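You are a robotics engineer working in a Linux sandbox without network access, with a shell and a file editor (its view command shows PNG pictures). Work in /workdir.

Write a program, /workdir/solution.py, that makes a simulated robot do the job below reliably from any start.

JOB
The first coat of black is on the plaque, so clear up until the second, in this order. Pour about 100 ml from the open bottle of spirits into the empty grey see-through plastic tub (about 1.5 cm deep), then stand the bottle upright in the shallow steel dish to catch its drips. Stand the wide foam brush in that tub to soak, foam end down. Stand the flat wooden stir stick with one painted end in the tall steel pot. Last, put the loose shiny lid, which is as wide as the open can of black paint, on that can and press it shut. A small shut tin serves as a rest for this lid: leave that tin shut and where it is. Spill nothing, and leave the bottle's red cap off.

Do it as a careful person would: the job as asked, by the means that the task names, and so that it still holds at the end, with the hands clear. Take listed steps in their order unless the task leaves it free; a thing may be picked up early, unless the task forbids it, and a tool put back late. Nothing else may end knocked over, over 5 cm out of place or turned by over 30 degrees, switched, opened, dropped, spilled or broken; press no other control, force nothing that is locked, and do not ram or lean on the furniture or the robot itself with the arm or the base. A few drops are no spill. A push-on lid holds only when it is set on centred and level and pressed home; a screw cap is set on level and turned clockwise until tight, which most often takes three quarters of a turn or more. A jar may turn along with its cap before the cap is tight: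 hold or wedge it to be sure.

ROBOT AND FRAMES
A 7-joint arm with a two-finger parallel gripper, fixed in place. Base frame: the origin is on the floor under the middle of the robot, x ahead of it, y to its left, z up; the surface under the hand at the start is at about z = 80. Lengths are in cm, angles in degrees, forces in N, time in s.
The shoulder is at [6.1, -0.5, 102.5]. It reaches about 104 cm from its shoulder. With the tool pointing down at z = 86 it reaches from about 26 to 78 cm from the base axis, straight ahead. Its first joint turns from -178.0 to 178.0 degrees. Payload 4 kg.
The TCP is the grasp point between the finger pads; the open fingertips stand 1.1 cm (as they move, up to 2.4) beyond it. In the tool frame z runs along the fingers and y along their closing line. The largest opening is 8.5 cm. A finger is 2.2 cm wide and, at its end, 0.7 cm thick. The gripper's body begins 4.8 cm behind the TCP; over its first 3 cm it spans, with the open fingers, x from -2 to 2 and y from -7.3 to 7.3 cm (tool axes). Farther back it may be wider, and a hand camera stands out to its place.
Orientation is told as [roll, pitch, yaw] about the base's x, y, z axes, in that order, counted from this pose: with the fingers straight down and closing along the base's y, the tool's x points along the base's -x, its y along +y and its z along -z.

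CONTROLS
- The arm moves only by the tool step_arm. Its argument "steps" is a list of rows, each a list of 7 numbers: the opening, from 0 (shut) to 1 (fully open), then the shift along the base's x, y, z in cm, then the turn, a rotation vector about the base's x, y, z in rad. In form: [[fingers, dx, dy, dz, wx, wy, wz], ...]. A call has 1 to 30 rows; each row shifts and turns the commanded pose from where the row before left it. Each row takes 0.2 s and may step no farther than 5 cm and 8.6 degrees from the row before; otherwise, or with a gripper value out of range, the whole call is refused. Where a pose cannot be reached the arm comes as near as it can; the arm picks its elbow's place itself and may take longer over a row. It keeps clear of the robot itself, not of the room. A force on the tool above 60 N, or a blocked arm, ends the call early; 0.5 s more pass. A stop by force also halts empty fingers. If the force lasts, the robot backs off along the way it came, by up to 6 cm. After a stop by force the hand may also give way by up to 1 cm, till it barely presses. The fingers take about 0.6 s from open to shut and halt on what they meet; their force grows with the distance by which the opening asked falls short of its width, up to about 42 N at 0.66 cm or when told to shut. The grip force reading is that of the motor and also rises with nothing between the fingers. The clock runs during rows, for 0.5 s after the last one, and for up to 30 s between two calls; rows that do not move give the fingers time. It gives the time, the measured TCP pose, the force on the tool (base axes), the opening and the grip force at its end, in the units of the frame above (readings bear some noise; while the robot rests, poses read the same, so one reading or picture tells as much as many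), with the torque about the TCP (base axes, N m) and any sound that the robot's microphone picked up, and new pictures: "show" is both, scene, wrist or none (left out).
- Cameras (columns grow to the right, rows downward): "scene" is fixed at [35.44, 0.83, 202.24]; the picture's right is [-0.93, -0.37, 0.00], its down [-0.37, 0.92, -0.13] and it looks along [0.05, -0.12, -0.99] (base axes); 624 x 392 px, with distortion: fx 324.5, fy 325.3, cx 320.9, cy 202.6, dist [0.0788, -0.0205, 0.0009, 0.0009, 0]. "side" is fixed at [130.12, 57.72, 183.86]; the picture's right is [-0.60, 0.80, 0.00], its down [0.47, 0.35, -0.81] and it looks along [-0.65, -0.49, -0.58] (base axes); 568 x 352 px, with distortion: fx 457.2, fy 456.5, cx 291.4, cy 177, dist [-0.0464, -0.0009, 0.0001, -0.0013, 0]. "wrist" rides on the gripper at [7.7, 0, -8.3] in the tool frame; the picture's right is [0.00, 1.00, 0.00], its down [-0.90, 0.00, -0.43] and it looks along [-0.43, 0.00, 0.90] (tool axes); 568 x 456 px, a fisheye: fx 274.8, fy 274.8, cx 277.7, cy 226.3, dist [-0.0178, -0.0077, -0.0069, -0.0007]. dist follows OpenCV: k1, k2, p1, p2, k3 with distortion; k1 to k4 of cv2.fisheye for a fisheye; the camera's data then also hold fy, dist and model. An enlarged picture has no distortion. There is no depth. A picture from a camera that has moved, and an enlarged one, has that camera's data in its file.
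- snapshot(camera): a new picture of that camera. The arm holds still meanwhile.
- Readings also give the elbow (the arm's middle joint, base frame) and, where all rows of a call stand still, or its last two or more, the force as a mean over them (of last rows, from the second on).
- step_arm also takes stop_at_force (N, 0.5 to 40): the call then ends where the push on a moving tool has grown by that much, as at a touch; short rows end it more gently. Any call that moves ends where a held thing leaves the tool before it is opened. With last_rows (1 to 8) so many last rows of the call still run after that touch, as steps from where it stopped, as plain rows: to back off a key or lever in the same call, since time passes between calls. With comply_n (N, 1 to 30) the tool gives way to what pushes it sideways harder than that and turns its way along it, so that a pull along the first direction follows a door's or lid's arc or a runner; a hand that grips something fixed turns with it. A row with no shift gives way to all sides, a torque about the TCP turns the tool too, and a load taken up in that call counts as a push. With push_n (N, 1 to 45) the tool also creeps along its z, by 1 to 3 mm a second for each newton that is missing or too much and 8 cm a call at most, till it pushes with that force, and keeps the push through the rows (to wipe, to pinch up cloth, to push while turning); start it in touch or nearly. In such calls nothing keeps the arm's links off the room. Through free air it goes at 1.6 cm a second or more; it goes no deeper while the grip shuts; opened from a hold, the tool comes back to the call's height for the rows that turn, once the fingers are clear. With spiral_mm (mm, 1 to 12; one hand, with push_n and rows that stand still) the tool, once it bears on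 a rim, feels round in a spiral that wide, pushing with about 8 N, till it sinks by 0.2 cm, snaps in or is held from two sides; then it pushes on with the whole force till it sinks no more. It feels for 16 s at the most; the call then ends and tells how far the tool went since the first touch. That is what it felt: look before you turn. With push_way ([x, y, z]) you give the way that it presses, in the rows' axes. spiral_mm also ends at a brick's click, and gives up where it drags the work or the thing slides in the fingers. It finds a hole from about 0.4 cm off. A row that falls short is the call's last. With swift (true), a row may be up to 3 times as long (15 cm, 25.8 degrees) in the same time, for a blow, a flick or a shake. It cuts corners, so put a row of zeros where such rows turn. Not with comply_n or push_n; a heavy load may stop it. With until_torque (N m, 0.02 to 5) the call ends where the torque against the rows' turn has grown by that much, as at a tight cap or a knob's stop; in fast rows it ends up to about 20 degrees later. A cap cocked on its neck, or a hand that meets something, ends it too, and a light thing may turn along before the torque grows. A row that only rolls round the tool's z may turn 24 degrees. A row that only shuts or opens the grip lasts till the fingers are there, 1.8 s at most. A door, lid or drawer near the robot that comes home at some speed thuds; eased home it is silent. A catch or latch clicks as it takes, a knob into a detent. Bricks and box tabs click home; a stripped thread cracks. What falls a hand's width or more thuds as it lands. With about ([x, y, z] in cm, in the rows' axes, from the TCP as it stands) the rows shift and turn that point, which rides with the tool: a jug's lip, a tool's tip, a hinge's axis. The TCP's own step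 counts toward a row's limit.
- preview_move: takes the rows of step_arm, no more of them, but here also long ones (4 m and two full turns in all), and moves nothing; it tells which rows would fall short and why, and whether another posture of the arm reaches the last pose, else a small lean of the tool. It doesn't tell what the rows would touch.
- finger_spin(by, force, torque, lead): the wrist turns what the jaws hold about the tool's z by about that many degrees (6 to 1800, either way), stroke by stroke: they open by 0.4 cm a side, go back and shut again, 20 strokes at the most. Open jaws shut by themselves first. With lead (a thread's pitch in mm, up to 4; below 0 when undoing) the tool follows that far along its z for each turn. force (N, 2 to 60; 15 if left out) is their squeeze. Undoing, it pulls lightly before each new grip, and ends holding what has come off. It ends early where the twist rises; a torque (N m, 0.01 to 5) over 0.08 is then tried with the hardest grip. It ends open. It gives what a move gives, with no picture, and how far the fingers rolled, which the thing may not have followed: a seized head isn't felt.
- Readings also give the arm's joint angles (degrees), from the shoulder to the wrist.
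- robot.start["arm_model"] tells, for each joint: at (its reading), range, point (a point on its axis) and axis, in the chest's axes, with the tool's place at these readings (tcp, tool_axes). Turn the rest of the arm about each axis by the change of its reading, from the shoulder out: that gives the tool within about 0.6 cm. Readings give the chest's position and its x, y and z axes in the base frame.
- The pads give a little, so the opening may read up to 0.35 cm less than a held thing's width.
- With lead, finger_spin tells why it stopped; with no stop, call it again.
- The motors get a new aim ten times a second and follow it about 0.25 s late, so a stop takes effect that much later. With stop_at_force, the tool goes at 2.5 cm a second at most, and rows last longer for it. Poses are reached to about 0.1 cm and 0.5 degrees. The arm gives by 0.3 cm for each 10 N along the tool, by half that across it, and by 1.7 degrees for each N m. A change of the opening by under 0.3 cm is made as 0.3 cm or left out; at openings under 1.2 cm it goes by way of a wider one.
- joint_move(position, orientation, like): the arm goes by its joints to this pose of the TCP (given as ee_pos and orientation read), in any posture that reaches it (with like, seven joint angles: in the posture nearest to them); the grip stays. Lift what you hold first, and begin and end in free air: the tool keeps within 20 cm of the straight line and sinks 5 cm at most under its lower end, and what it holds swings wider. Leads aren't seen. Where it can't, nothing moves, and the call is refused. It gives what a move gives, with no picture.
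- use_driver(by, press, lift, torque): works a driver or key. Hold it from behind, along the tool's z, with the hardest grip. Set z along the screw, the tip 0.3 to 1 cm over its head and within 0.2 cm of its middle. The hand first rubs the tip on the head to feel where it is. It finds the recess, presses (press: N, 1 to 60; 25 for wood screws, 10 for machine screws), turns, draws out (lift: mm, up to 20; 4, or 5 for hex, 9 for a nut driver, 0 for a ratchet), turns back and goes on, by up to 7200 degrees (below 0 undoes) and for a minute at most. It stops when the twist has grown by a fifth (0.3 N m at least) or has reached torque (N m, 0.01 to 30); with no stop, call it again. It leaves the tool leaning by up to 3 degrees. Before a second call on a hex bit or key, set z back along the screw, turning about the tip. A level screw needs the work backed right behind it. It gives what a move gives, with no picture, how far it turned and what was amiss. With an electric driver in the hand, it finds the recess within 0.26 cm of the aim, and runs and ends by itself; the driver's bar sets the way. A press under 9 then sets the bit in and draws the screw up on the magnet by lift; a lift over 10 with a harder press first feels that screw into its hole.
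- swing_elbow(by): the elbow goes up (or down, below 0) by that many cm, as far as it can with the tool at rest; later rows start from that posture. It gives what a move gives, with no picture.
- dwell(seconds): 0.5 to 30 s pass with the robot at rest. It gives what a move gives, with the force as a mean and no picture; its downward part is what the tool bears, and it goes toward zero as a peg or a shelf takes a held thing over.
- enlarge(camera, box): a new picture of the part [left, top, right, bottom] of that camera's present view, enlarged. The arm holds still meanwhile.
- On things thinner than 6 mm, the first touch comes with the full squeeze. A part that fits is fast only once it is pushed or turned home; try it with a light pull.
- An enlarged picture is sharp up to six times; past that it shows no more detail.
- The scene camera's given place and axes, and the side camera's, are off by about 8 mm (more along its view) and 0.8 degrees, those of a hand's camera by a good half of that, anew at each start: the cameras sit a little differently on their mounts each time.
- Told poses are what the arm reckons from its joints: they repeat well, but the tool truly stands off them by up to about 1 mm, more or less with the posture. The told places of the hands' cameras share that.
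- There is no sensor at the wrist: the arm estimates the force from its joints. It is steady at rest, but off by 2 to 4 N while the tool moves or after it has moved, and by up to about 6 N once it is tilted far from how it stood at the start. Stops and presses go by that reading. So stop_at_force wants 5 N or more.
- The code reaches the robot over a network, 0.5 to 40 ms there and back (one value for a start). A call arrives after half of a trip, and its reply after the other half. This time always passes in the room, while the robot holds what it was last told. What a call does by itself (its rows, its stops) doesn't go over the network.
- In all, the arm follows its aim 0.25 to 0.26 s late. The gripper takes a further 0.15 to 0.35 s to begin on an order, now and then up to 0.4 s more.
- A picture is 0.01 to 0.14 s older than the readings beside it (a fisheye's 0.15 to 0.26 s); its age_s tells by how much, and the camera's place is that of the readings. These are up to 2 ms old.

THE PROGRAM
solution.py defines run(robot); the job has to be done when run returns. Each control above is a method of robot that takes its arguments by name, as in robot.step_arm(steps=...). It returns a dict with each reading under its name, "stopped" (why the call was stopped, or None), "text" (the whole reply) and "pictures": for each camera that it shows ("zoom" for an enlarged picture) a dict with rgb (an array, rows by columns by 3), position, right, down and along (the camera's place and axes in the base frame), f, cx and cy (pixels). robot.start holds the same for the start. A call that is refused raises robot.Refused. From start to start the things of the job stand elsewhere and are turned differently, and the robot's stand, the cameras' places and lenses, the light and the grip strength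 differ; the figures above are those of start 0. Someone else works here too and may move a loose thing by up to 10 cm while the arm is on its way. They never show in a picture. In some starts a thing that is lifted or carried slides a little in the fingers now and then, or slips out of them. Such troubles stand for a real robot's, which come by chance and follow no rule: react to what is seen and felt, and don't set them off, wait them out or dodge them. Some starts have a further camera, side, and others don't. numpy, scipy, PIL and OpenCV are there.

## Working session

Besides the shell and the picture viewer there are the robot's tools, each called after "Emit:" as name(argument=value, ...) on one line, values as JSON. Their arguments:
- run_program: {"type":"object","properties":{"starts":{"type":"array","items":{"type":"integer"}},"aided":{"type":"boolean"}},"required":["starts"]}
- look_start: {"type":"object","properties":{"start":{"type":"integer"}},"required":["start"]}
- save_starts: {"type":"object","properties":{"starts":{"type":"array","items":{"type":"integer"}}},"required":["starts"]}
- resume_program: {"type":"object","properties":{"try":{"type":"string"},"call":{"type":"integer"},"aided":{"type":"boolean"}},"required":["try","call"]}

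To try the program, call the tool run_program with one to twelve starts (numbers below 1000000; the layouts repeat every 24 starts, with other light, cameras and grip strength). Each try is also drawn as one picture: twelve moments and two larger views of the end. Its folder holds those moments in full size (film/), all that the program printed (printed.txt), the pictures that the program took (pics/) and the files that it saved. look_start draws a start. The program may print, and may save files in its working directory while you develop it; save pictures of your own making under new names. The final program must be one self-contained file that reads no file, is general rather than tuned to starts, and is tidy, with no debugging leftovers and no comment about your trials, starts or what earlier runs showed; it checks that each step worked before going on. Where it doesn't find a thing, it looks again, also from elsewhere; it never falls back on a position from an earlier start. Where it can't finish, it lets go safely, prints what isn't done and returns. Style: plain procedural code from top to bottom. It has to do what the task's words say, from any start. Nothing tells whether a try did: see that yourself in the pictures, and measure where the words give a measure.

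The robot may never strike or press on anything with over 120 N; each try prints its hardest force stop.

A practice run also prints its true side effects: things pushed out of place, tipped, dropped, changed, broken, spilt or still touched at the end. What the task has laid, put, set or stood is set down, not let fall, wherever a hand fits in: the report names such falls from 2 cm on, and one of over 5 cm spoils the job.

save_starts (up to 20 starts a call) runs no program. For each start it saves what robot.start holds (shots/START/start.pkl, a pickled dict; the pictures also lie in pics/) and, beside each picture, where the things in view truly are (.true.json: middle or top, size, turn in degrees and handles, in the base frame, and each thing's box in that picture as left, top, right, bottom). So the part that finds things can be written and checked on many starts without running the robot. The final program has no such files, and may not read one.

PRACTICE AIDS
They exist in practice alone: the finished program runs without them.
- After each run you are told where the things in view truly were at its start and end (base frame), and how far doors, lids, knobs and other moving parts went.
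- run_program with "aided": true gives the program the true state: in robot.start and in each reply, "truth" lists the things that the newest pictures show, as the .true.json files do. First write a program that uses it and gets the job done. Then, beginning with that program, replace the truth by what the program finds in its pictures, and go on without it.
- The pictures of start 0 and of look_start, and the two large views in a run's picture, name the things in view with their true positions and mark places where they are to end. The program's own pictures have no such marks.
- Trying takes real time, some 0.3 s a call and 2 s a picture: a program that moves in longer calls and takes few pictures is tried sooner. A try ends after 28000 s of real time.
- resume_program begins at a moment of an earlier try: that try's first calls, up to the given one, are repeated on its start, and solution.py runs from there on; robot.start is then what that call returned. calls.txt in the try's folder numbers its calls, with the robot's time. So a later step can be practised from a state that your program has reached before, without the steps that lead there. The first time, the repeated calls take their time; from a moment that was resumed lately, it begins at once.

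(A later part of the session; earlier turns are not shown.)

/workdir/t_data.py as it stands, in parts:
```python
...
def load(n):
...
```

```bash
cd /workdir && sed -n 160,190p runs/029_start52/spy.txt | cut -c1-230; cat runs/029_start52/printed.txt | head -30; ls runs/029_start52/pics | sed -n 1,400p | tr '\n' ' ' | tail -c 2500
```

```text
280 step_arm t=478.2 p=[56.35, -8.14, 83.8] o=[0.0, 15.2, 44.0] F=[-1.5, -0.3, -0.2] gap=4.21 g=0.1 q=[-2, 46, 0, 78, 12, 66, -139]  
281 step_arm t=480.5 p=[56.43, -8.1, 82.39] o=[0.0, 15.0, 44.1] F=[-2.2, 1.3, 3.8] gap=4.23 g=0.7 q=[-2, 47, 0, 79, 12, 64, -139]  
282 step_arm t=481.4 p=[56.43, -8.1, 82.4] o=[0.0, 15.0, 44.1] F=[-1.7, 1.4, 1.9] gap=4.23 g=0.6 q=[-2, 47, 0, 79, 12, 64, -139]  
283 step_arm t=483.3 p=[56.4, -8.05, 82.56] o=[0.0, 14.8, 44.1] F=[-1.22, 1.4, 4.04] gap=2.69 g=20.9 q=[-2, 47, 0, 79, 12, 64, -139]  
284 step_arm t=485.4 p=[56.31, -8.14, 96.47] o=[0.0, 15.2, 43.7] F=[-0.9, 0.8, -2.1] gap=2.69 g=21.1 q=[-3, 38, 0, 68, 11, 84, -136]  
285 step_arm t=490.6 p=[18.09, -50.03, 96.37] o=[0.1, 14.2, -44.9] F=[-0.7, 1.1, -1.6] gap=2.69 g=20.6 q=[-60, 42, 26, 64, -9, 88, -142]  
286 step_arm t=492.5 p=[18.0, -50.06, 96.41] o=[-0.1, 14.3, -44.9] F=[-0.37, 1.78, -1.34] gap=4.99 g=0.2 q=[-60, 42, 26, 64, -9, 88, -142]  
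287 dwell t=494.5 p=[18.01, -50.06, 96.41] o=[-0.1, 14.2, -44.9] F=[-0.36, 1.79, -1.31] gap=4.99 g=0.0 q=[-60, 42, 26, 64, -9, 88, -142]  
288 dwell t=495.6 p=[18.01, -50.06, 96.41] o=[-0.1, 14.2, -44.9] F=[-0.34, 1.81, -1.31] gap=4.99 g=0.1 q=[-60, 42, 26, 64, -9, 88, -142]  
289 dwell t=496.6 p=[18.01, -50.06, 96.41] o=[-0.1, 14.2, -44.9] F=[-0.36, 1.8, -1.31] gap=4.99 g=0.0 q=[-60, 42, 26, 64, -9, 88, -142]  
293 dwell t=499.4 p=[18.0, -50.06, 96.41] o=[-0.1, 14.2, -44.9] F=[-0.32, 1.79, -1.31] gap=4.99 g=0.1 q=[-60, 42, 26, 64, -9, 88, -142]  
297 step_arm t=512.1 p=[18.01, -50.06, 96.41] o=[-0.1, 14.2, -44.9] F=[-0.3, 1.79, -1.24] gap=4.21 g=0.0 q=[-60, 42, 26, 64, -9, 88, -142]  
298 joint_move t=513.8 p=[17.83, -49.52, 110.84] o=[-4.2, -1.8, -45.4] F=[-0.7, 0.8, -0.8] gap=4.21 g=0.0 q=[-59, 26, 29, 64, -10, 89, -141]  
299 joint_move t=518.0 p=[17.79, -49.09, 103.22] o=[-1.1, 2.2, 28.7] F=[-0.3, 0.8, -0.9] gap=4.21 g=0.1 q=[-67, 26, 14, 75, -4, 78, -71]  
300 joint_move t=522.3 p=[18.58, -47.09, 96.46] o=[0.1, 0.1, 105.1] F=[-0.7, 0.8, -0.8] gap=4.21 g=0.0 q=[-74, 28, 1, 85, -1, 67, 1]  
301 dwell t=523.4 p=[18.59, -47.09, 96.44] o=[0.1, 0.1, 105.0] F=[-0.62, 0.94, -0.91] gap=4.21 g=0.1 q=[-74, 28, 2, 85, -1, 67, 1]  
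305 step_arm t=528.5 p=[18.55, -46.93, 92.41] o=[0.1, 0.0, 105.1] F=[0.5, -0.8, -0.1] gap=4.21 g=0.0 q=[-74, 30, 2, 89, -1, 60, 1]  
306 dwell t=529.5 p=[18.5, -46.94, 92.48] o=[0.1, 0.1, 105.0] F=[0.33, -0.26, 0.14] gap=4.21 g=0.1 q=[-74, 30, 2, 89, -1, 60, 1]  
310 step_arm t=533.2 p=[18.55, -47.09, 83.58] o=[0.1, 0.0, 105.0] F=[1.0, 0.2, -0.6] gap=4.21 g=0.2 q=[-74, 37, 2, 95, -2, 47, 2]  
311 step_arm t=535.9 p=[18.49, -47.07, 82.19] o=[0.1, 0.1, 105.1] F=[-0.2, 1.1, -0.4] gap=4.21 g=0.2 q=[-74, 39, 2, 96, -2, 45, 2] stopped in row 9: the force on the tool changed by as much as was asked; the commanded pose now lie
312 step_arm t=536.8 p=[18.5, -47.06, 82.3] o=[0.1, 0.1, 105.0] F=[0.2, 1.5, -1.5] gap=4.21 g=0.0 q=[-74, 39, 2, 96, -2, 45, 2]  
313 step_arm t=538.9 p=[18.53, -47.1, 82.37] o=[0.1, 0.2, 105.0] F=[-0.23, 0.24, -1.77] gap=2.69 g=21.1 q=[-74, 38, 2, 96, -2, 45, 2]  
314 step_arm t=541.0 p=[18.59, -47.09, 96.56] o=[0.1, 0.0, 105.0] F=[-0.5, 0.7, -0.6] gap=2.69 g=20.6 q=[-73, 28, 3, 85, -2, 67, 2]  
315 step_arm t=547.8 p=[-13.37, -39.73, 103.79] o=[-0.2, 28.3, 0.0] F=[-0.1, 0.7, -1.7] gap=2.69 g=21.1 q=[-67, 17, 39, 99, 19, 62, -84]  {'heard': 'thud'}
316 step_arm t=549.7 p=[-13.36, -39.71, 103.68] o=[-0.2, 28.3, 0.0] F=[-0.33, 0.88, -1.27] gap=4.99 g=0.0 q=[-67, 17, 39, 99, 19, 62, -84]  {'heard': 'thud, thud'}
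317 dwell t=551.7 p=[-13.35, -39.71, 103.68] o=[-0.2, 28.3, 0.0] F=[-0.32, 0.92, -1.13] gap=4.99 g=0.1 q=[-67, 17, 39, 99, 19, 62, -84]  {'heard': 'thud'}
318 dwell t=552.8 p=[-13.35, -39.71, 103.68] o=[-0.2, 28.3, 0.0] F=[-0.33, 0.92, -1.12] gap=4.99 g=0.1 q=[-67, 17, 39, 99, 19, 62, -84]  
319 dwell t=553.8 p=[-13.35, -39.71, 103.68] o=[-0.2, 28.3, 0.0] F=[-0.31, 0.93, -1.12] gap=4.99 g=0.1 q=[-67, 17, 39, 99, 19, 62, -84]  
323 dwell t=556.2 p=[-13.35, -39.71, 103.68] o=[-0.2, 28.3, 0.0] F=[-0.31, 0.94, -1.16] gap=4.99 g=0.1 q=[-67, 17, 39, 99, 19, 62, -84]  
325 joint_move t=558.8 p=[0.75, -46.57, 102.58] o=[0.4, 40.1, 30.3] F=[-1.5, 0.1, -1.3] gap=4.99 g=0.0 q=[-69, 16, 4, 105, 46, 58, -103]  
326 dwell t=559.8 p=[0.72, -46.57, 102.6] o=[0.3, 40.0, 30.2] F=[-1.53, 0.18, -1.33] gap=4.99 g=0.1 q=[-69, 16, 4, 105, 46, 58, -103]  
json 287_scene.png 288_side.json 288_side.png 290_wrist.json 290_wrist.png 291_scene.json 291_scene.png 292_side.json 292_side.png 296_wrist.json 296_wrist.png 297_scene.json 297_scene.png 298_side.json 298_side.png 301_wrist.json 301_wrist.png 302_scene.json 302_scene.png 303_side.json 303_side.png 314_wrist.json 314_wrist.png 315_scene.json 315_scene.png 316_side.json 316_side.png 318_wrist.json 318_wrist.png 319_scene.json 319_scene.png 320_side.json 320_side.png 326_wrist.json 326_wrist.png 327_scene.json 327_scene.png 328_side.json 328_side.png 331_wrist.json 331_wrist.png 332_scene.json 332_scene.png 333_side.json 333_side.png 344_wrist.json 344_wrist.png 345_scene.json 345_scene.png 346_side.json 346_side.png 348_wrist.json 348_wrist.png 351_wrist.json 351_wrist.png 352_scene.json 352_scene.png 353_side.json 353_side.png 358_wrist.json 358_wrist.png 361_wrist.json 361_wrist.png 364_wrist.json 364_wrist.png 367_wrist.json 367_wrist.png 370_wrist.json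 370_wrist.png 372_scene.json 372_scene.png 373_side.json 373_side.png 375_wrist.json 375_wrist.png 376_scene.json 376_scene.png 377_side.json 377_side.png 379_wrist.json 379_wrist.png 382_wrist.json 382_wrist.png 383_scene.json 383_scene.png 384_side.json 384_side.png 389_wrist.json 389_wrist.png 392_wrist.json 392_wrist.png 395_wrist.json 395_wrist.png 398_wrist.json 398_wrist.png 402_wrist.json 402_wrist.png 404_scene.json 404_scene.png 405_side.json 405_side.png 408_wrist.json 408_wrist.png 411_wrist.json 411_wrist.png 414_wrist.json 414_wrist.png 417_wrist.json 417_wrist.png 420_wrist.json 420_wrist.png 423_wrist.json 423_wrist.png 425_scene.json 425_scene.png 426_side.json 426_side.png 429_wrist.json 429_wrist.png 430_scene.json 430_scene.png 431_side.json 431_side.png 433_wrist.json 433_wrist.png 438_wrist.json 438_wrist.png 439_scene.json 439_scene.png 440_side.json 440_side.png 445_wrist.json 445_wrist.png 448_wrist.json 448_wrist.png 451_wrist.json 451_wrist.png 454_wrist.json 454_wrist.png 457_wrist.json 457_wrist.png 459_scene.json 459_scene.png 460_side.json 460_side.png 462_wrist.json 462_wrist.png 463_scene.json 463_scene.png 464_side.json 464_side.png 466_wrist.json 466_wrist.png 469_wrist.json 469_wrist.png 470_scene.json 470_scene.png 471_side.json 471_side.png 476_wrist.json 476_wrist.png 479_wrist.json 479_wrist.png 482_wrist.json 482_wrist.png 485_wrist.json 485_wrist.png 489_wrist.json 489_wrist.png 491_scene.json 491_scene.png 492_side.json 492_side.png 495_wrist.json 495_wrist.png 
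```

View /workdir/runs/029_start52/film.png

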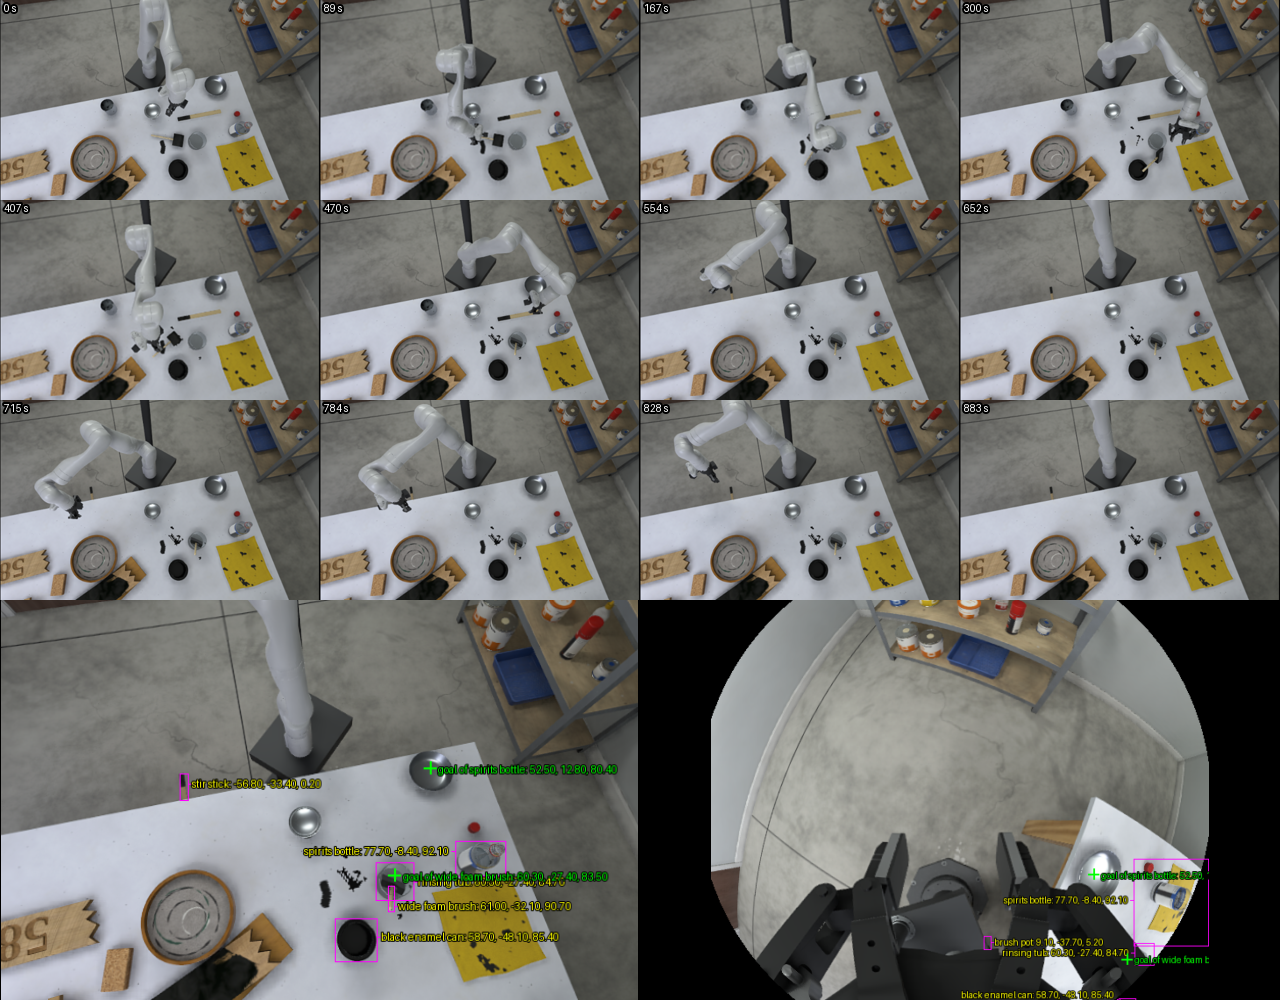

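```bash
cd /workdir && cat mm.py; d=runs/029_start52; grep -n "^31[0-6]\|^30[0-9]" $d/calls.txt | cut -c1-200; python mm.py 3 0.75 $d/pics/297_scene.png $d/pics/302_scene.png $d/pics/315_scene.png $d/pics/301_wrist.png $d/pics/303_side.png $d/pics/316_side.png; grep -h "^in hand stick" runs/02[789]*/out.txt | sed 's/array//g; s/  */ /g' | cut -c1-200 | head -50
```

```text
import sys, cv2, numpy as np
# mm.py cols scale files...
cols=int(sys.argv[1]); sc=float(sys.argv[2]); ims=[]
for f in sys.argv[3:]:
    im=cv2.imread(f); im=cv2.resize(im,None,fx=sc,fy=sc,interpolation=cv2.INTER_AREA if sc<1 else cv2.INTER_CUBIC)
    p=f.split('/'); cv2.putText(im,(p[1] if len(p)>2 else '')+' '+p[-1][:-4],(3,14),0,0.45,(0,255,255),1); ims.append(im)
H=max(i.shape[0] for i in ims); W=max(i.shape[1] for i in ims)
ims=[np.pad(i,((0,H-i.shape[0]),(0,W-i.shape[1]),(0,0))) for i in ims]
while len(ims)%cols: ims.append(ims[0]*0)
cv2.imwrite('/tmp/m.png',np.vstack([np.hstack(ims[i:i+cols]) for i in range(0,len(ims),cols)]))
300:300 522.3 s joint_move
301:301 523.4 s dwell
302:302 523.4 s snapshot
303:303 523.4 s snapshot
304:304 523.5 s snapshot
305:305 528.5 s step_arm
306:306 529.5 s dwell
307:307 529.6 s snapshot
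308:308 529.6 s snapshot
309:309 529.7 s snapshot
310:310 533.2 s step_arm
311:311 535.9 s step_arm
312:312 536.8 s step_arm
313:313 538.9 s step_arm
314:314 541.0 s step_arm
315:315 547.8 s step_arm
316:316 549.7 s step_arm
in hand stick 0.45 {'middle': ([ 3.99, -0. , 2.02]), 'along': ([ 1. , 0. , -0.01])} [3.8 0. 1.86] [ 1. -0. 0.]
in hand stick 0.78 {'middle': ([4.02, 0.02, 1.97]), 'along': ([ 1., -0., -0.])} [ 3.88 -0. 1.73] [ 1. 0. -0.03]
in hand stick 0.9 {'middle': ([3.99, 0.02, 1.9 ]), 'along': ([1., 0., 0.])} [ 3.81 -0.01 1.74] [ 1. 0. -0.02]
in hand stick 0.54 {'middle': ([4. , 0.04, 2.2 ]), 'along': ([ 1. , -0. , 0.01])} [3.91 0.03 2.32] [ 1. -0. 0.03]
in hand stick 0.73 {'middle': ([3.98, 0. , 2.04]), 'along': ([ 1., -0., 0.])} [3.77 0.11 2.02] [ 1. 0.01 -0.01]
in hand stick 0.57 {'middle': ([3.99, 0.03, 2.06]), 'along': ([1., 0., 0.])} [3.9 0.06 1.95] [ 1. -0. -0.]
in hand stick 0.54 {'middle': ([11.98, 0.04, 2.03]), 'along': ([1., 0., 0.])} [11.99 0.04 1.88] [ 1. 0.01 -0.01]
in hand stick 0.64 {'middle': ([4.02, 0.03, 2. ]), 'along': ([ 1., -0., 0.])} [3.91 0.04 1.67] [ 1. 0. -0.01]
in hand stick 0.64 {'middle': ([11.98, 0.05, 2.17]), 'along': ([ 1., 0., -0.])} [11.99 0.08 1.84] [ 1. 0.01 -0.02]
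in hand stick 0.6 {'middle': ([ 7.95, -0. , 2.04]), 'along': ([ 1. , -0. , 0.01])} [8.03 0.04 2.64] [ 1. -0. 0.07]
in hand stick 0.6 {'middle': ([-3.93, -0.03, 1.99]), 'along': ([-1., -0., 0.])} [-3.94 -0.02 2.37] [-1. -0. -0.]
in hand stick 0.72 {'middle': ([11.98, 0.03, 2.02]), 'along': ([ 1. , -0. , 0.01])} [11.89 0.06 2. ] [ 1. 0. -0.01]
in hand stick 0.69 {'middle': ([-4.02, 0.02, 1.7 ]), 'along': ([-1. , -0. , 0.02])} [-3.92 0. 2.02] [-1. -0. -0.02]
in hand stick 0.72 {'middle': ([0.02, 0.03, 1.9 ]), 'along': ([-1. , -0. , -0.01])} [-0.18 0.05 2.35] [-1. -0. -0.01]
in hand stick 0.57 {'middle': ([ 2.85, -0.07, 3.05]), 'along': ([0.97, 0. , 0.26])} [ 2.71 -0.07 3.36] [ 0.96 -0. 0.27]
in hand stick 0.54 {'middle': ([2.86, 0.01, 3.19]), 'along': ([0.96, 0. , 0.26])} [ 2.92 -0.04 2.96] [0.97 0. 0.26]
```

View /tmp/m.png

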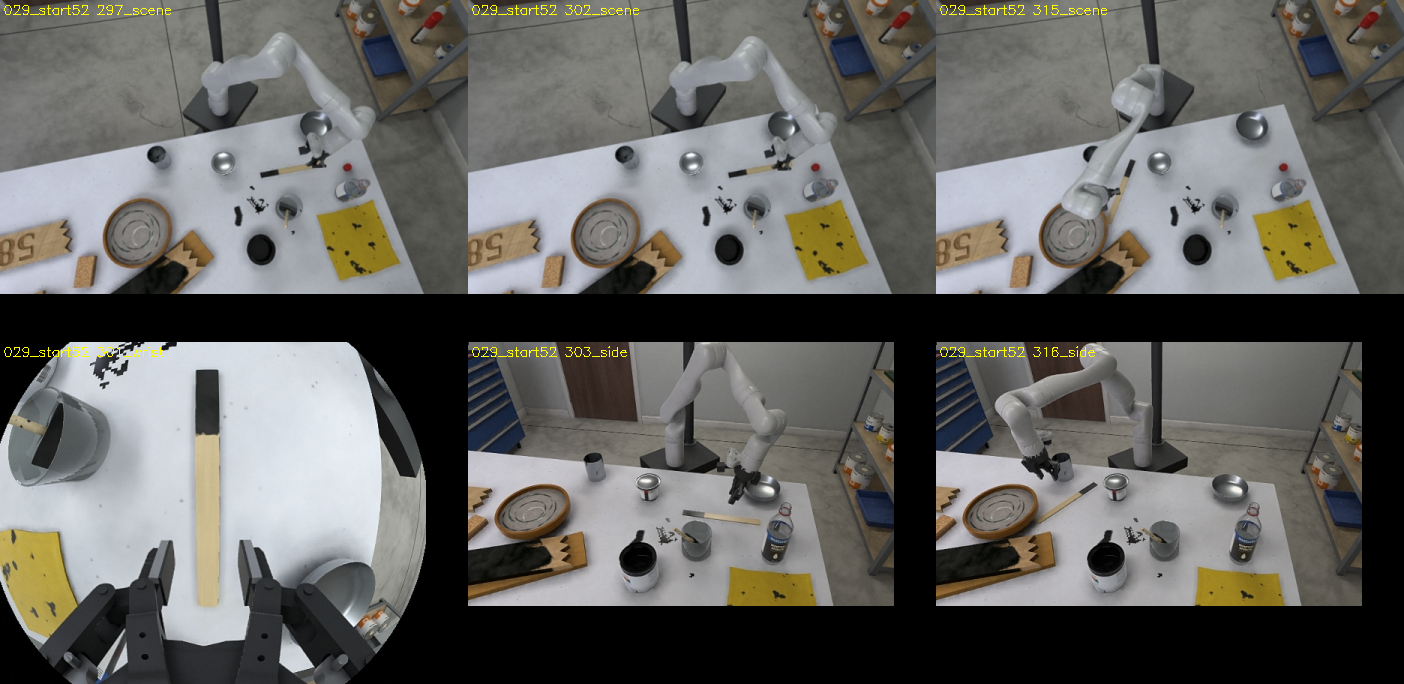

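```bash
cd /workdir && d=runs/029_start52; python mm.py 3 0.75 $d/pics/326_wrist.png $d/pics/331_wrist.png $d/pics/332_scene.png $d/pics/333_side.png $d/pics/344_wrist.png $d/pics/346_side.png; python -c "
import json
for n in ('326_wrist','331_wrist','344_wrist'): print(json.load(open('$d/pics/'+n+'.json'))['position'])"
```

```text
[20.63, -54.65, 104.76]
[20.56, -54.48, 100.81]
[-16.15, -39.83, 114.62]
```

View /tmp/m.png

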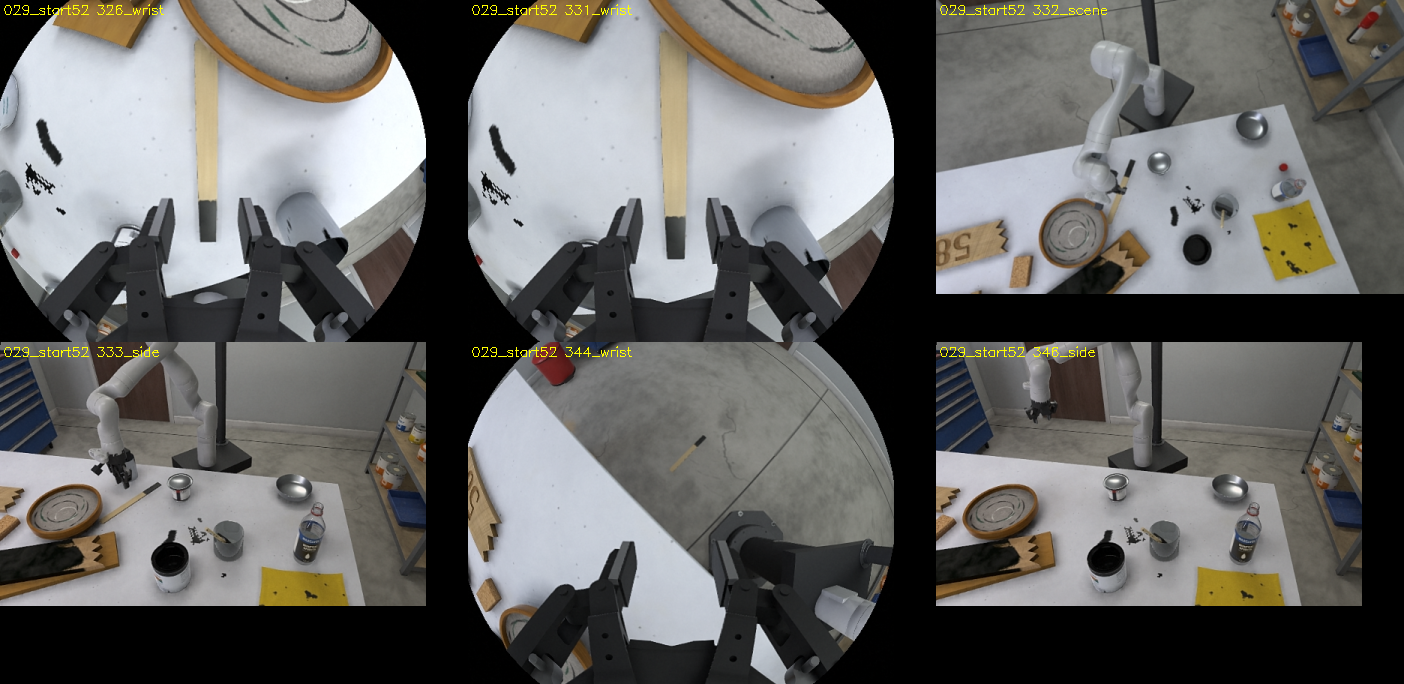

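```bash
cd /workdir && d=runs/029_start67; sed 's/array//g; s/  */ /g' $d/out.txt | cut -c1-200 | head -12; grep -n "heard" $d/spy.txt | cut -c1-200; awk '$1>=95 && $1<=135' $d/spy.txt | cut -c1-170; grep -h "^in hand brush" runs/02[789]*/out.txt | sed 's/array//g; s/  */ /g; s/.middle.: //; s/.along.: //' | cut -c15-200
```

```text
DROP 0.58 steep 0.00
truth [38.1, -51.4, 80.8] -138.0 2 rests brush 0.86 [ 38.05 -51.37 81.09] [-0.74 -0.68 0.01] [ 44.06 -33.6 ] 3
DROP 0.52 steep -0.50
truth [52.3, -38.8, 81.0] -117.0 176 rests brush 0.65 [ 52.08 -39.04 81.09] [-0.44 -0.9 0.02] [ 44.07 -33.63] 3
in hand brush 0.62 {'middle': ([6.54, 0.05, 1.31]), 'along': ([ 1. , -0. , -0.02])} [6.51 0.04 1.43] [ 1. -0.01 -0.08]
lowered brush 0.44
truth [47.0, -33.2, 92.1] -171.0 103 rests brush 0.43 [ 46.93 -33. 91.78] [-0.22 -0.06 -0.97] [ 44.11 -33.61] 3
truth [47.0, -33.2, 92.1] -171.0 103 rests brush 0.55 [ 47.05 -32.99 92.17] [-0.21 -0.03 -0.98] [ 44.11 -33.61] 6
DONE brush
DROP 0.60 steep -0.09
truth [15.5, -51.6, 85.7] 143.0 22 rests stick 0.79 [ 15.56 -51.6 86.09] [-0.74 0.56 0.38] [ 1.49 -43. ] 3
truth [15.5, -51.6, 85.7] 143.0 22 rests stick 0.8 [ 15.56 -51.59 86.07] [-0.74 0.56 0.37] [ 1.49 -43. ] 6
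117:201 step_arm t=373.9 p=[8.01, -44.78, 108.8] o=[-0.8, 70.7, 164.3] F=[0.24, -0.5, 5.73] gap=5.0 g=0.0 q=[-138, 32, -19, 98, -57, 85, 129]  {'heard': 'thud'}
95 step_arm t=177.5 p=[55.07, -33.26, 83.71] o=[0.2, -0.1, 63.4] F=[2.2, 0.0, 1.1] gap=4.05 g=0.1 q=[-33, 49, 2, 70, -2, 61, -81]  
96 step_arm t=180.0 p=[55.07, -33.27, 82.24] o=[0.2, 0.0, 63.4] F=[1.0, -0.4, 2.9] gap=4.05 g=0.1 q=[-33, 50, 2, 71, -2, 59, -81] stopped in row 9: the force on the tool 
97 step_arm t=180.9 p=[55.05, -33.24, 82.41] o=[0.2, -0.1, 63.4] F=[1.7, -0.6, 2.0] gap=4.05 g=0.2 q=[-33, 50, 2, 71, -2, 60, -81]  
98 step_arm t=182.8 p=[55.05, -33.24, 82.41] o=[0.2, -0.1, 63.4] F=[1.69, -0.61, 1.69] gap=1.09 g=31.7 q=[-33, 50, 2, 71, -2, 60, -81]  
99 step_arm t=184.9 p=[54.91, -33.29, 96.5] o=[0.1, -0.1, 63.9] F=[1.6, -1.3, -1.1] gap=1.09 g=31.6 q=[-33, 42, 4, 59, -2, 79, -80]  
100 step_arm t=190.0 p=[45.46, -33.31, 111.15] o=[-0.6, -81.9, 15.3] F=[1.7, -1.4, 0.6] gap=1.09 g=31.6 q=[-85, 31, -12, 108, -81, 79, -43]  
101 dwell t=191.1 p=[45.49, -33.29, 111.05] o=[-1.1, -81.8, 16.0] F=[1.66, -0.5, 1.12] gap=1.09 g=32.1 q=[-85, 31, -12, 107, -80, 79, -43]  
107 step_arm t=193.3 p=[44.97, -33.51, 111.07] o=[0.2, -85.6, 14.6] F=[1.1, -0.9, 3.8] gap=1.09 g=31.7 q=[-86, 34, -13, 108, -82, 82, -40]  
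108 step_arm t=198.8 p=[44.99, -33.45, 99.0] o=[0.7, -85.6, 14.1] F=[0.1, -0.8, 3.0] gap=1.09 g=32.5 q=[-86, 49, -12, 111, -83, 79, -22]  
109 step_arm t=200.8 p=[44.99, -33.45, 98.99] o=[0.8, -85.6, 14.0] F=[0.19, -0.83, 3.09] gap=5.0 g=0.1 q=[-86, 49, -12, 111, -83, 79, -22]  
110 step_arm t=202.3 p=[38.17, -35.3, 99.6] o=[0.8, -85.5, 13.9] F=[-1.0, 0.8, 2.4] gap=5.0 g=0.0 q=[-93, 48, -8, 110, -75, 85, -24]  
111 step_arm t=204.4 p=[38.17, -35.29, 113.52] o=[1.1, -85.4, 13.7] F=[2.4, -0.5, 2.7] gap=5.0 g=0.2 q=[-94, 31, -10, 105, -76, 90, -44]  
112 dwell t=205.4 p=[38.18, -35.29, 113.47] o=[1.1, -85.5, 13.7] F=[2.51, -0.54, 2.82] gap=5.0 g=0.0 q=[-94, 31, -10, 105, -76, 90, -44]  
116 dwell t=208.2 p=[38.18, -35.29, 113.48] o=[1.0, -85.5, 13.8] F=[2.54, -0.48, 2.8] gap=5.0 g=0.0 q=[-94, 31, -10, 105, -76, 90, -44]  
118 joint_move t=212.9 p=[38.7, -37.79, 105.26] o=[-59.3, -6.8, 99.2] F=[1.2, -0.5, 4.1] gap=5.0 g=0.1 q=[-86, 28, -6, 100, -61, 73, 26]  
119 joint_move t=217.1 p=[36.72, -44.93, 102.52] o=[-0.1, 40.2, 175.0] F=[2.4, -3.5, 2.4] gap=5.0 g=0.0 q=[-77, 24, -1, 95, -46, 57, 96]  
120 dwell t=218.1 p=[36.71, -44.94, 102.52] o=[-0.1, 40.2, 174.9] F=[2.4, -3.49, 2.44] gap=5.0 g=0.0 q=[-77, 24, -1, 95, -46, 57, 96]  
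124 dwell t=222.5 p=[36.71, -44.93, 102.52] o=[-0.1, 40.2, 174.9] F=[2.42, -3.51, 2.47] gap=5.0 g=0.0 q=[-77, 24, -1, 95, -46, 57, 96]  
128 step_arm t=242.4 p=[36.71, -44.93, 102.52] o=[-0.1, 40.2, 174.9] F=[2.45, -3.51, 2.58] gap=4.2 g=0.0 q=[-77, 24, -1, 95, -46, 57, 96]  
129 joint_move t=244.8 p=[35.92, -41.96, 128.86] o=[9.1, 42.3, -179.1] F=[0.3, -0.6, 2.9] gap=4.2 g=0.1 q=[-74, 11, 2, 65, -39, 84, 71]  
130 joint_move t=250.3 p=[44.17, -28.47, 119.39] o=[-16.9, 6.0, 109.4] F=[1.6, -1.6, 1.7] gap=4.2 g=0.1 q=[-42, 13, 4, 67, -14, 87, -25]  
131 joint_move t=255.9 p=[47.86, -17.15, 116.09] o=[-11.3, 7.8, 42.8] F=[2.2, -2.9, 1.1] gap=4.2 g=0.1 q=[-12, 15, 2, 70, 12, 90, -121]  
132 joint_move t=257.5 p=[47.69, -17.1, 96.61] o=[0.0, 15.1, 45.0] F=[0.0, -1.6, 0.3] gap=4.2 g=0.0 q=[-13, 28, 1, 86, 13, 74, -126]  
133 dwell t=258.5 p=[47.7, -17.11, 96.64] o=[-0.1, 15.0, 45.0] F=[-0.3, -1.73, -0.04] gap=4.2 g=0.0 q=[-13, 28, 1, 86, 13, 74, -126]  
0.63 {([ 2.75, -0.02, 3.89]), ([0.84, 0. , 0.55])} [3.37 0.01 4.56] [0.8 0.03 0.6 ]
0.65 {([ 2.85, -0.03, 3.81]), ([ 0.85, -0. , 0.52])} [3.16 0.07 4.65] [ 0.87 -0. 0.49]
0.69 {([ 2.97, -0.01, 2.89]), ([0.95, 0. , 0.3 ])} [ 2.38 -0. 2.96] [ 0.94 -0.01 0.35]
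0.56 {([2.58, 0.02, 4.15]), ([0.83, 0. , 0.56])} [2.61 0.02 4.1 ] [0.84 0. 0.54]
0.69 {([2.87, 0.03, 3.74]), ([ 0.84, -0. , 0.54])} [2.34 0.11 3.87] [0.84 0. 0.54]
0.57 {([ 2.79, -0. , 3.89]), ([0.85, 0. , 0.53])} [ 2.97 -0.02 4.95] [0.76 0.04 0.65]
0.48 {([-3.98, 0. , 1.34]), ([-1. , 0. , -0.04])} [-4. -0.06 1.13] [-1. -0.01 0.08]
0.71 {([3.02, 0.02, 2.81]), ([0.95, 0. , 0.3 ])} [3.46 0.06 3.35] [ 0.95 -0.01 0.32]
0.6 {([-4.02, -0.02, 1.32]), ([-1. , -0. , -0.05])} [-3.85 0.13 1.61] [-1. 0.01 -0.03]
0.53 {([ 2.45, -0.01, 1.36]), ([ 1. , -0. , -0.03])} [2.67 0.04 1.69] [1. 0. 0.02]
0.74 {([ 2.83, -0.03, 3.87]), ([0.84, 0. , 0.54])} [2.9 0.02 3.17] [0.9 0. 0.44]
0.6 {([ 3.22, -0.02, 2. ]), ([ 0.98, -0. , 0.2 ])} [ 3.37 -0.05 1.39] [0.99 0.02 0.14]
0.59 {([3.93, 0. , 1.94]), ([ 0.98, -0. , 0.19])} [3.25 0.01 2. ] [ 0.99 -0.01 0.16]
0.5 {([-6.5 , 0. , 1.52]), ([-1. , -0. , -0.01])} [-7.19 -0.11 1.67] [-1. 0.03 -0.02]
0.62 {([6.54, 0.05, 1.31]), ([ 1. , -0. , -0.02])} [6.51 0.04 1.43] [ 1. -0.01 -0.08]
```

```bash
cd /workdir && cat src/e14.py; grep -H "^poured" runs/02[3-7]*/out.txt | sed 's/runs.//; s/.out.txt//' | cut -c1-80; ls runs/027_start55 | head -30; cat t_30.py
```

```text
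def run(robot):
    import traceback
    global WANTED
    robot=dev_start(robot); D={'views':[]}
    try:
        arm.update(robot=robot, held=None, opening=1.0, cameras=["wrist"] + [c for c in ("scene", "side") if c in robot.start["pictures"]])
        load_model(robot.start); noted(robot.start); arm["aim"]=arm["pose"]
        survey()
        for k in range(3):
            try: pour(); break
            except Trouble as e: print(e); recover()
        print('final',likely(spirits['poured']))
        stand_bottle()
        for slope in (50,):
            V=peek(point(things['tub'],4),slope); z=past_load([enlarged(V[0],point(things['tub'],4),9)])[0]
            D['views'].append((slope,z)); print(slope,liquid_line(z,.25+likely(spirits['poured'])/70))
        D.update(things=dict(things),mounts=mounts,seen=SEEN,spirits=spirits,log=[(l[1],l[3]) for l in LOG])
        pickle.dump(D,open('data.pkl','wb'))
        def dumps(*_):
            out=[]
            for h in range(0,360,30):
                for sd in (-1,1):
                    for hh in (25,40):
                      for ax in (0,90,180,270):
                        hold=point(things['tub']+4.9*level(h)[:2],8.5),aimed(h+90*sd,90); up=shifted(hold,hh*UP)
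                        tips=[(up[0],turn(level(h+ax),a)@up[1]) for a in range(-10,-111,-10)]
                        out.append({'hold':hold,'up':up,'tips':tips,'legs':[leg([up]+line(up,hold)+line(hold,up)+tips,SHUT_FINGERS,['tub'])]})
            return out
        o=plan([dumps],'dump',anew=True); set_fingers(3); begin(o); move([o['hold']],cm=2); set_fingers(0); move([o['up']],cm=2); move(o['tips'],degrees=4); weight(8)
    except Exception: print(traceback.format_exc()[-1500:])
023_start60:poured 102 fill 397 line 1.5692745495458753
023_start61:poured 103 fill 369 line None
023_start64:poured 102 fill 385 line 1.785402658554108
023_start65:poured 102 fill 345 line 1.8672284730015414
023_start66:poured 103 fill 361 line 1.656085808377848
023_start67:poured 101 fill 247 line 2.0380847890995373
024_start48:poured 103 fill 261 line 1.5695315271580317
024_start48:poured 102 fill 246 line 1.8142415998085402
024_start50:poured 101 fill 372 line 1.8818888392532063
024_start51:poured 104 fill 342 line 1.7501895542472277
024_start52:poured 105 fill 333 line 2.0357237816466953
024_start53:poured 103 fill 263 line 1.92391593283794
024_start54:poured 103 fill 278 line 1.7479052069387528
024_start55:poured 103 fill 292 line None
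024_start56:poured 102 fill 274 line 1.8005950886789284
027_start50:poured 102 fill 366 line 1.3788992561997164
027_start50:poured 102 fill 349 line 1.4979292376455038
027_start50:poured 103 fill 336 line 1.6341202535097488
027_start57:poured 102 fill 389 line None
027_start58:poured 101 fill 332 line 2.0122166127424013
027_start59:poured 104 fill 285 line 1.7847451119106674
027_start60:poured 104 fill 375 line 1.6646493639696947
027_start61:poured 102 fill 339 line None
027_start62:poured 102 fill 304 line None
027_start63:poured 104 fill 323 line 1.8506348814937954
027_start64:poured 102 fill 368 line 1.8205340735331519
027_start65:poured 103 fill 316 line 1.328985682856778
027_start65:poured 102 fill 300 line 1.4591979010015999
027_start65:poured 105 fill 285 line 1.6889722485017504
027_start66:poured 102 fill 342 line 1.757138554624039
027_start68:poured 105 fill 296 line 1.9488240583034224
import sys
from dev import *
# crops around a point from given pictures
def crop(f,P,half,size=400):
    c=loadpic(f); u,v=dproject(c,P); h=half*c['f']/np.linalg.norm(np.array(P)-c['position'])
    M=np.array([[size/2/h,0,size/2-u*size/2/h],[0,size/2/h,size/2-v*size/2/h]])
    im=cv2.warpAffine(c['rgb'][:,:,::-1].copy(),M,(size,size),flags=cv2.INTER_CUBIC); cv2.putText(im,f[-26:],(2,12),0,.45,(0,255,255)); return im
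if __name__=='__main__':
    P=eval(sys.argv[1]); half=float(sys.argv[2]); ims=[crop(f,P,half) for f in sys.argv[3:]]
    while len(ims)%4: ims.append(ims[0]*0)
    cv2.imwrite('/tmp/m.png',np.vstack([np.hstack(ims[i:i+4]) for i in range(0,len(ims),4)]))ls: cannot access 'runs/027_start55': No such file or directory
```

```bash
cd /workdir && fs=""; for s in 50 57 58 59 60 61 62 63 64 65 66 68; do f=$(ls runs/027_start$s/pics/*zoom.png | head -1); fs="$fs $f"; done; python mm.py 4 0.6 $fs; for f in $fs; do python -c "
import json,cv2;c=json.load(open('$f'[:-3]+'json'));print('$f',cv2.imread('$f').shape,c['position'],round(c['f']),c.get('model'),c['along'])"; done
```

```text
runs/027_start50/pics/132_zoom.png (568, 568, 3) [53.82, 31.33, 105.68] 132 None [0.8537, -0.0027, -0.5207]
runs/027_start57/pics/123_zoom.png (568, 568, 3) [57.77, -22.81, 105.55] 132 None [0.3063, -0.7935, -0.5259]
runs/027_start58/pics/136_zoom.png (568, 568, 3) [55.97, 33.92, 105.62] 132 None [0.8513, 0.0207, -0.5242]
runs/027_start59/pics/148_zoom.png (568, 568, 3) [61.89, -21.3, 105.72] 132 None [0.1534, -0.8386, -0.5228]
runs/027_start60/pics/131_zoom.png (568, 568, 3) [52.76, -23.7, 105.49] 214 None [-0.3311, -0.7856, -0.5227]
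runs/027_start61/pics/133_zoom.png (568, 568, 3) [55.64, -20.29, 105.72] 132 None [0.825, -0.2235, -0.5191]
runs/027_start62/pics/136_zoom.png (568, 568, 3) [61.36, -16.61, 105.77] 132 None [0.7561, -0.3931, -0.5232]
runs/027_start63/pics/131_zoom.png (568, 568, 3) [65.99, -0.71, 105.64] 132 None [0.6983, -0.4846, -0.5267]
runs/027_start64/pics/130_zoom.png (568, 568, 3) [61.54, -12.83, 105.56] 132 None [0.6379, -0.5672, -0.5209]
runs/027_start65/pics/132_zoom.png (568, 568, 3) [50.84, -17.38, 105.59] 132 None [0.7015, -0.487, -0.5203]
runs/027_start66/pics/132_zoom.png (568, 568, 3) [51.56, 19.23, 105.63] 132 None [0.7743, -0.3563, -0.523]
runs/027_start68/pics/136_zoom.png (568, 568, 3) [53.82, 16.96, 105.64] 132 None [0.8391, -0.1659, -0.5181]
```

View /tmp/m.png

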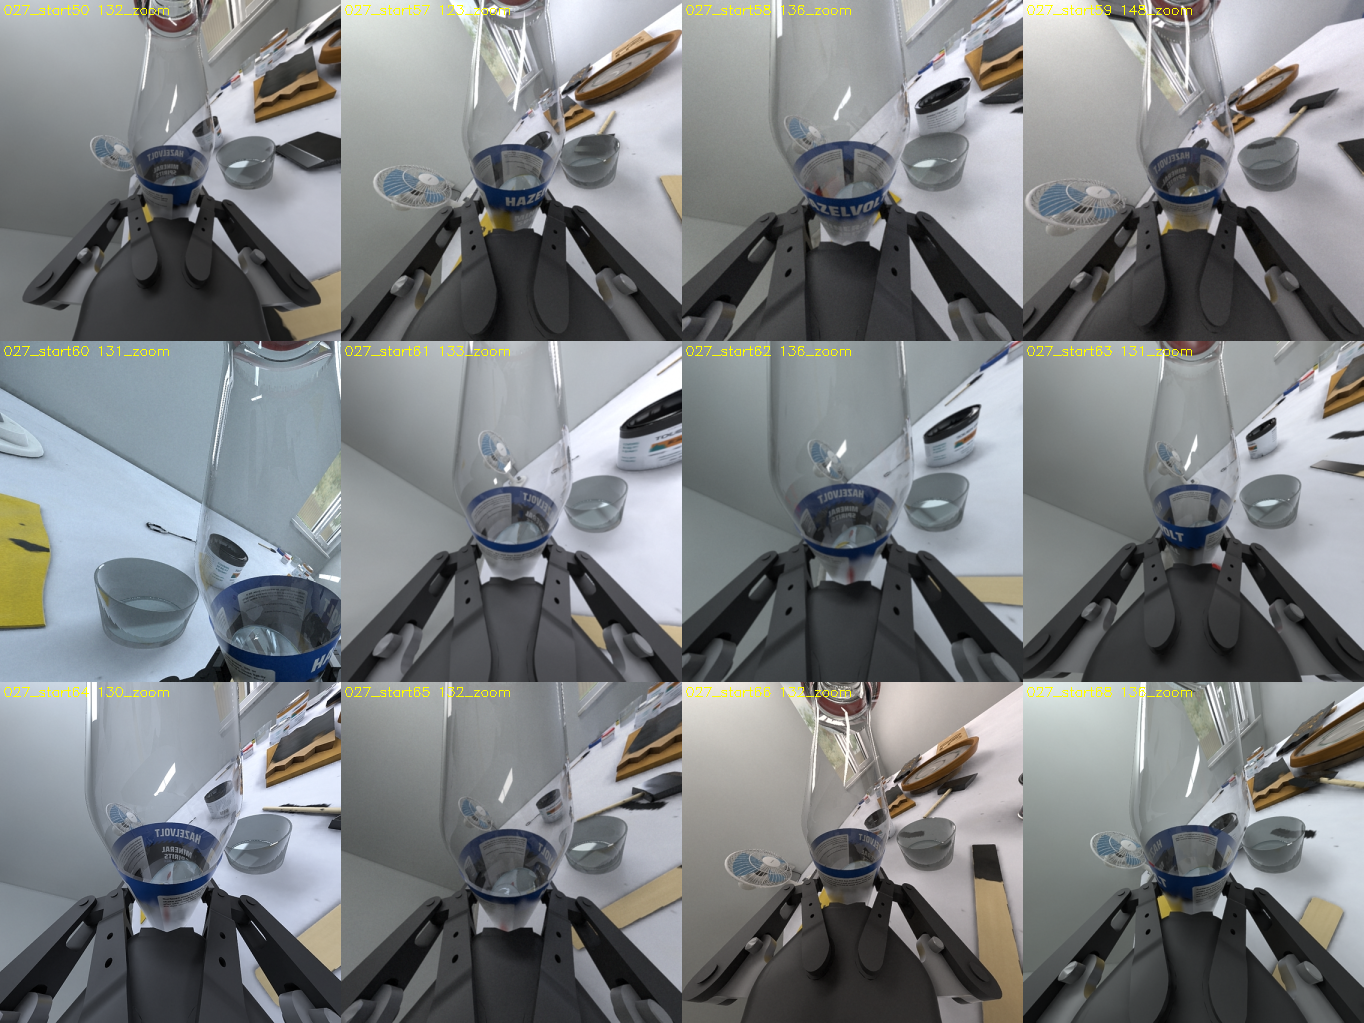

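```bash
cd /workdir && grep -H "slipped\|Trying" runs/027*/out.txt | cut -c1-150; python - <<'E'
import json,glob
for f in glob.glob('shots/48/pics/*scene*true.json'):
    for t in json.load(open(f))['things']:
        if 'brush' in t['name'] or 'stick' in t['name'] or 'fan' in t['name']: print(t)
    print([ (t['name'],t.get('centre') or t.get('top')) for t in json.load(open(f))['things']])
E
```

```text
runs/027_start50/out.txt:Trying to stand the brush in the tub: the arm refuses a change of posture.
runs/027_start60/out.txt:Trying to stand the brush in the tub: a move ended early (stopped in row 5: the held thing left the tool; the commanded pose 
runs/027_start61/out.txt:Trying to stand the brush in the tub: a move ended early (stopped in row 5: the held thing left the tool; the commanded pose 
runs/027_start62/out.txt:Trying to stand the stick in the pot: a move ended early (stopped in row 8: the held thing left the tool; the commanded pose 
runs/027_start62/out.txt:Trying to stand the stick in the pot: a change of posture ended early (the held thing left the tool; the commanded pose is no
runs/027_start65/out.txt:Trying to stand the stick in the pot: the stick has slipped from the fingers.
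runs/027_start65/out.txt:Trying to stand the stick in the pot: the stick is not to be seen.
runs/027_start65/out.txt:Trying to stand the stick in the pot: the stick is not to be seen.
runs/027_start65/out.txt:Trying to stand the stick in the pot: the stick is not to be seen.
runs/027_start65/out.txt:Trying to stand the stick in the pot: the stick is not to be seen.
runs/027_start65/out.txt:Trying to stand the stick in the pot: the stick is not to be seen.
runs/027_start65/out.txt:Trying to stand the stick in the pot: the stick is not to be seen.
runs/027_start65/out.txt:Trying to stand the stick in the pot: the stick is not to be seen.
runs/027_start68/out.txt:Trying to stand the stick in the pot: a change of posture ended early (the held thing left the tool; the commanded pose is no
runs/027_start68/out.txt:Trying to stand the stick in the pot: the stick is not to be seen.
runs/027_start68/out.txt:Trying to stand the stick in the pot: the stick is not to be seen.
runs/027_start68/out.txt:Trying to stand the stick in the pot: the stick is not to be seen.
runs/027_start68/out.txt:Trying to stand the stick in the pot: the stick is not to be seen.
runs/027_start68/out.txt:Trying to stand the stick in the pot: the stick is not to be seen.
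runs/027_start68/out.txt:Trying to stand the stick in the pot: the stick is not to be seen.
runs/027_start68/out.txt:Trying to stand the stick in the pot: the stick is not to be seen.
```

```bash
cd /workdir && ls shots | tr '\n' ' '; python - <<'E'
import json,glob
f=sorted(glob.glob('shots/24/pics/*scene*true.json'))[0]
for t in json.load(open(f))['things']:
    if 'brush' in t['name'] or 'stick' in t['name'] or 'fan' in t['name'] or 'tub' in t['name']: print(t)
print([ (t['name'],t.get('centre') or t.get('top')) for t in json.load(open(f))['things']])
E
grep -n "held thing left" runs/027_start6[01258]/spy.txt | cut -c1-130
```

```text
0 10 11 12 13 14 15 16 17 18 19 2 20 21 22 23 24 26 27 28 29 3 30 31 4 5 6 7 8 9 {'name': 'rinsing tub', 'centre': [55.2, 4.0, 84.7], 'size': [10.0, 10.0, 9.5], 'yaw': 128.0, 'tilt': 0, 'foot_top_z': [80.0, 89.5], 'box': [338, 243, 369, 273]}
{'name': 'wide foam brush', 'centre': [61.3, -28.2, 80.8], 'size': [18.5, 6.0, 1.1], 'yaw': -114.0, 'tilt': 2, 'foot_top_z': [80.0, 81.7], 'box': [249, 262, 286, 283]}
{'name': 'stir stick', 'centre': [46.0, -2.0, 80.2], 'size': [30.0, 2.7, 0.4], 'yaw': -90.0, 'tilt': 0, 'foot_top_z': [80.0, 80.4], 'box': [296, 226, 377, 239]}
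{'name': 'brush pot', 'centre': [27.5, -49.2, 85.2], 'size': [8.0, 8.0, 10.5], 'yaw': -129.0, 'tilt': 0, 'foot_top_z': [80.0, 90.5], 'box': [197, 158, 229, 187]}
{'name': 'wide foam brush head', 'centre': [57.9, -35.8, 81.1], 'corners': [[62.5, -34.5, 81.1], [55.7, -31.6, 82.1], [54.0, -38.1, 81.2], [58.9, -40.2, 81.1]], 'top_z': 82.3, 'box': [228, 245, 256, 273]}
[('spirits bottle', [59.1, 28.1, 92.1]), ('rinsing tub', [55.2, 4.0, 84.7]), ('dish', [30.5, 14.7, 80.4]), ('wide foam brush', [61.3, -28.2, 80.8]), ('stir stick', [46.0, -2.0, 80.2]), ('brush pot', [27.5, -49.2, 85.2]), ('black enamel can', [80.4, -13.8, 85.4]), ('black enamel can lid', [38.0, -25.0, 87.9]), ('small enamel tin', [38.0, -25.0, 83.5]), ('wide foam brush head', [57.9, -35.8, 81.1])]
runs/027_start60/spy.txt:123:150 step_arm t=188.1 p=[30.29, -50.57, 90.06] o=[0.1, 35.0, 6.3] F=[0.0, -2.1, -3.8] gap=0.0 g=31.9 q
runs/027_start61/spy.txt:125:152 step_arm t=194.3 p=[44.32, -46.36, 90.12] o=[0.1, 35.0, 59.7] F=[0.1, 0.5, 0.5] gap=0.0 g=16.7 q=
runs/027_start62/spy.txt:161:199 step_arm t=254.9 p=[53.35, -23.95, 96.56] o=[-0.1, 0.0, 29.1] F=[1.4, 0.7, -0.7] gap=2.16 g=0.1 q
runs/027_start62/spy.txt:181:221 joint_move t=280.0 p=[38.91, -35.76, 103.25] o=[24.1, 11.9, 92.8] F=[0.4, 0.3, 0.2] gap=2.16 g=0.
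runs/027_start65/spy.txt:219:274 step_arm t=343.4 p=[-2.27, -40.49, 111.19] o=[0.3, -74.1, -150.2] F=[0.6, -0.1, 0.8] gap=2.04 g=0
runs/027_start68/spy.txt:165:203 joint_move t=263.8 p=[32.69, -43.93, 132.04] o=[54.4, -73.4, -157.8] F=[-1.3, -0.1, -3.8] gap=2.2
```

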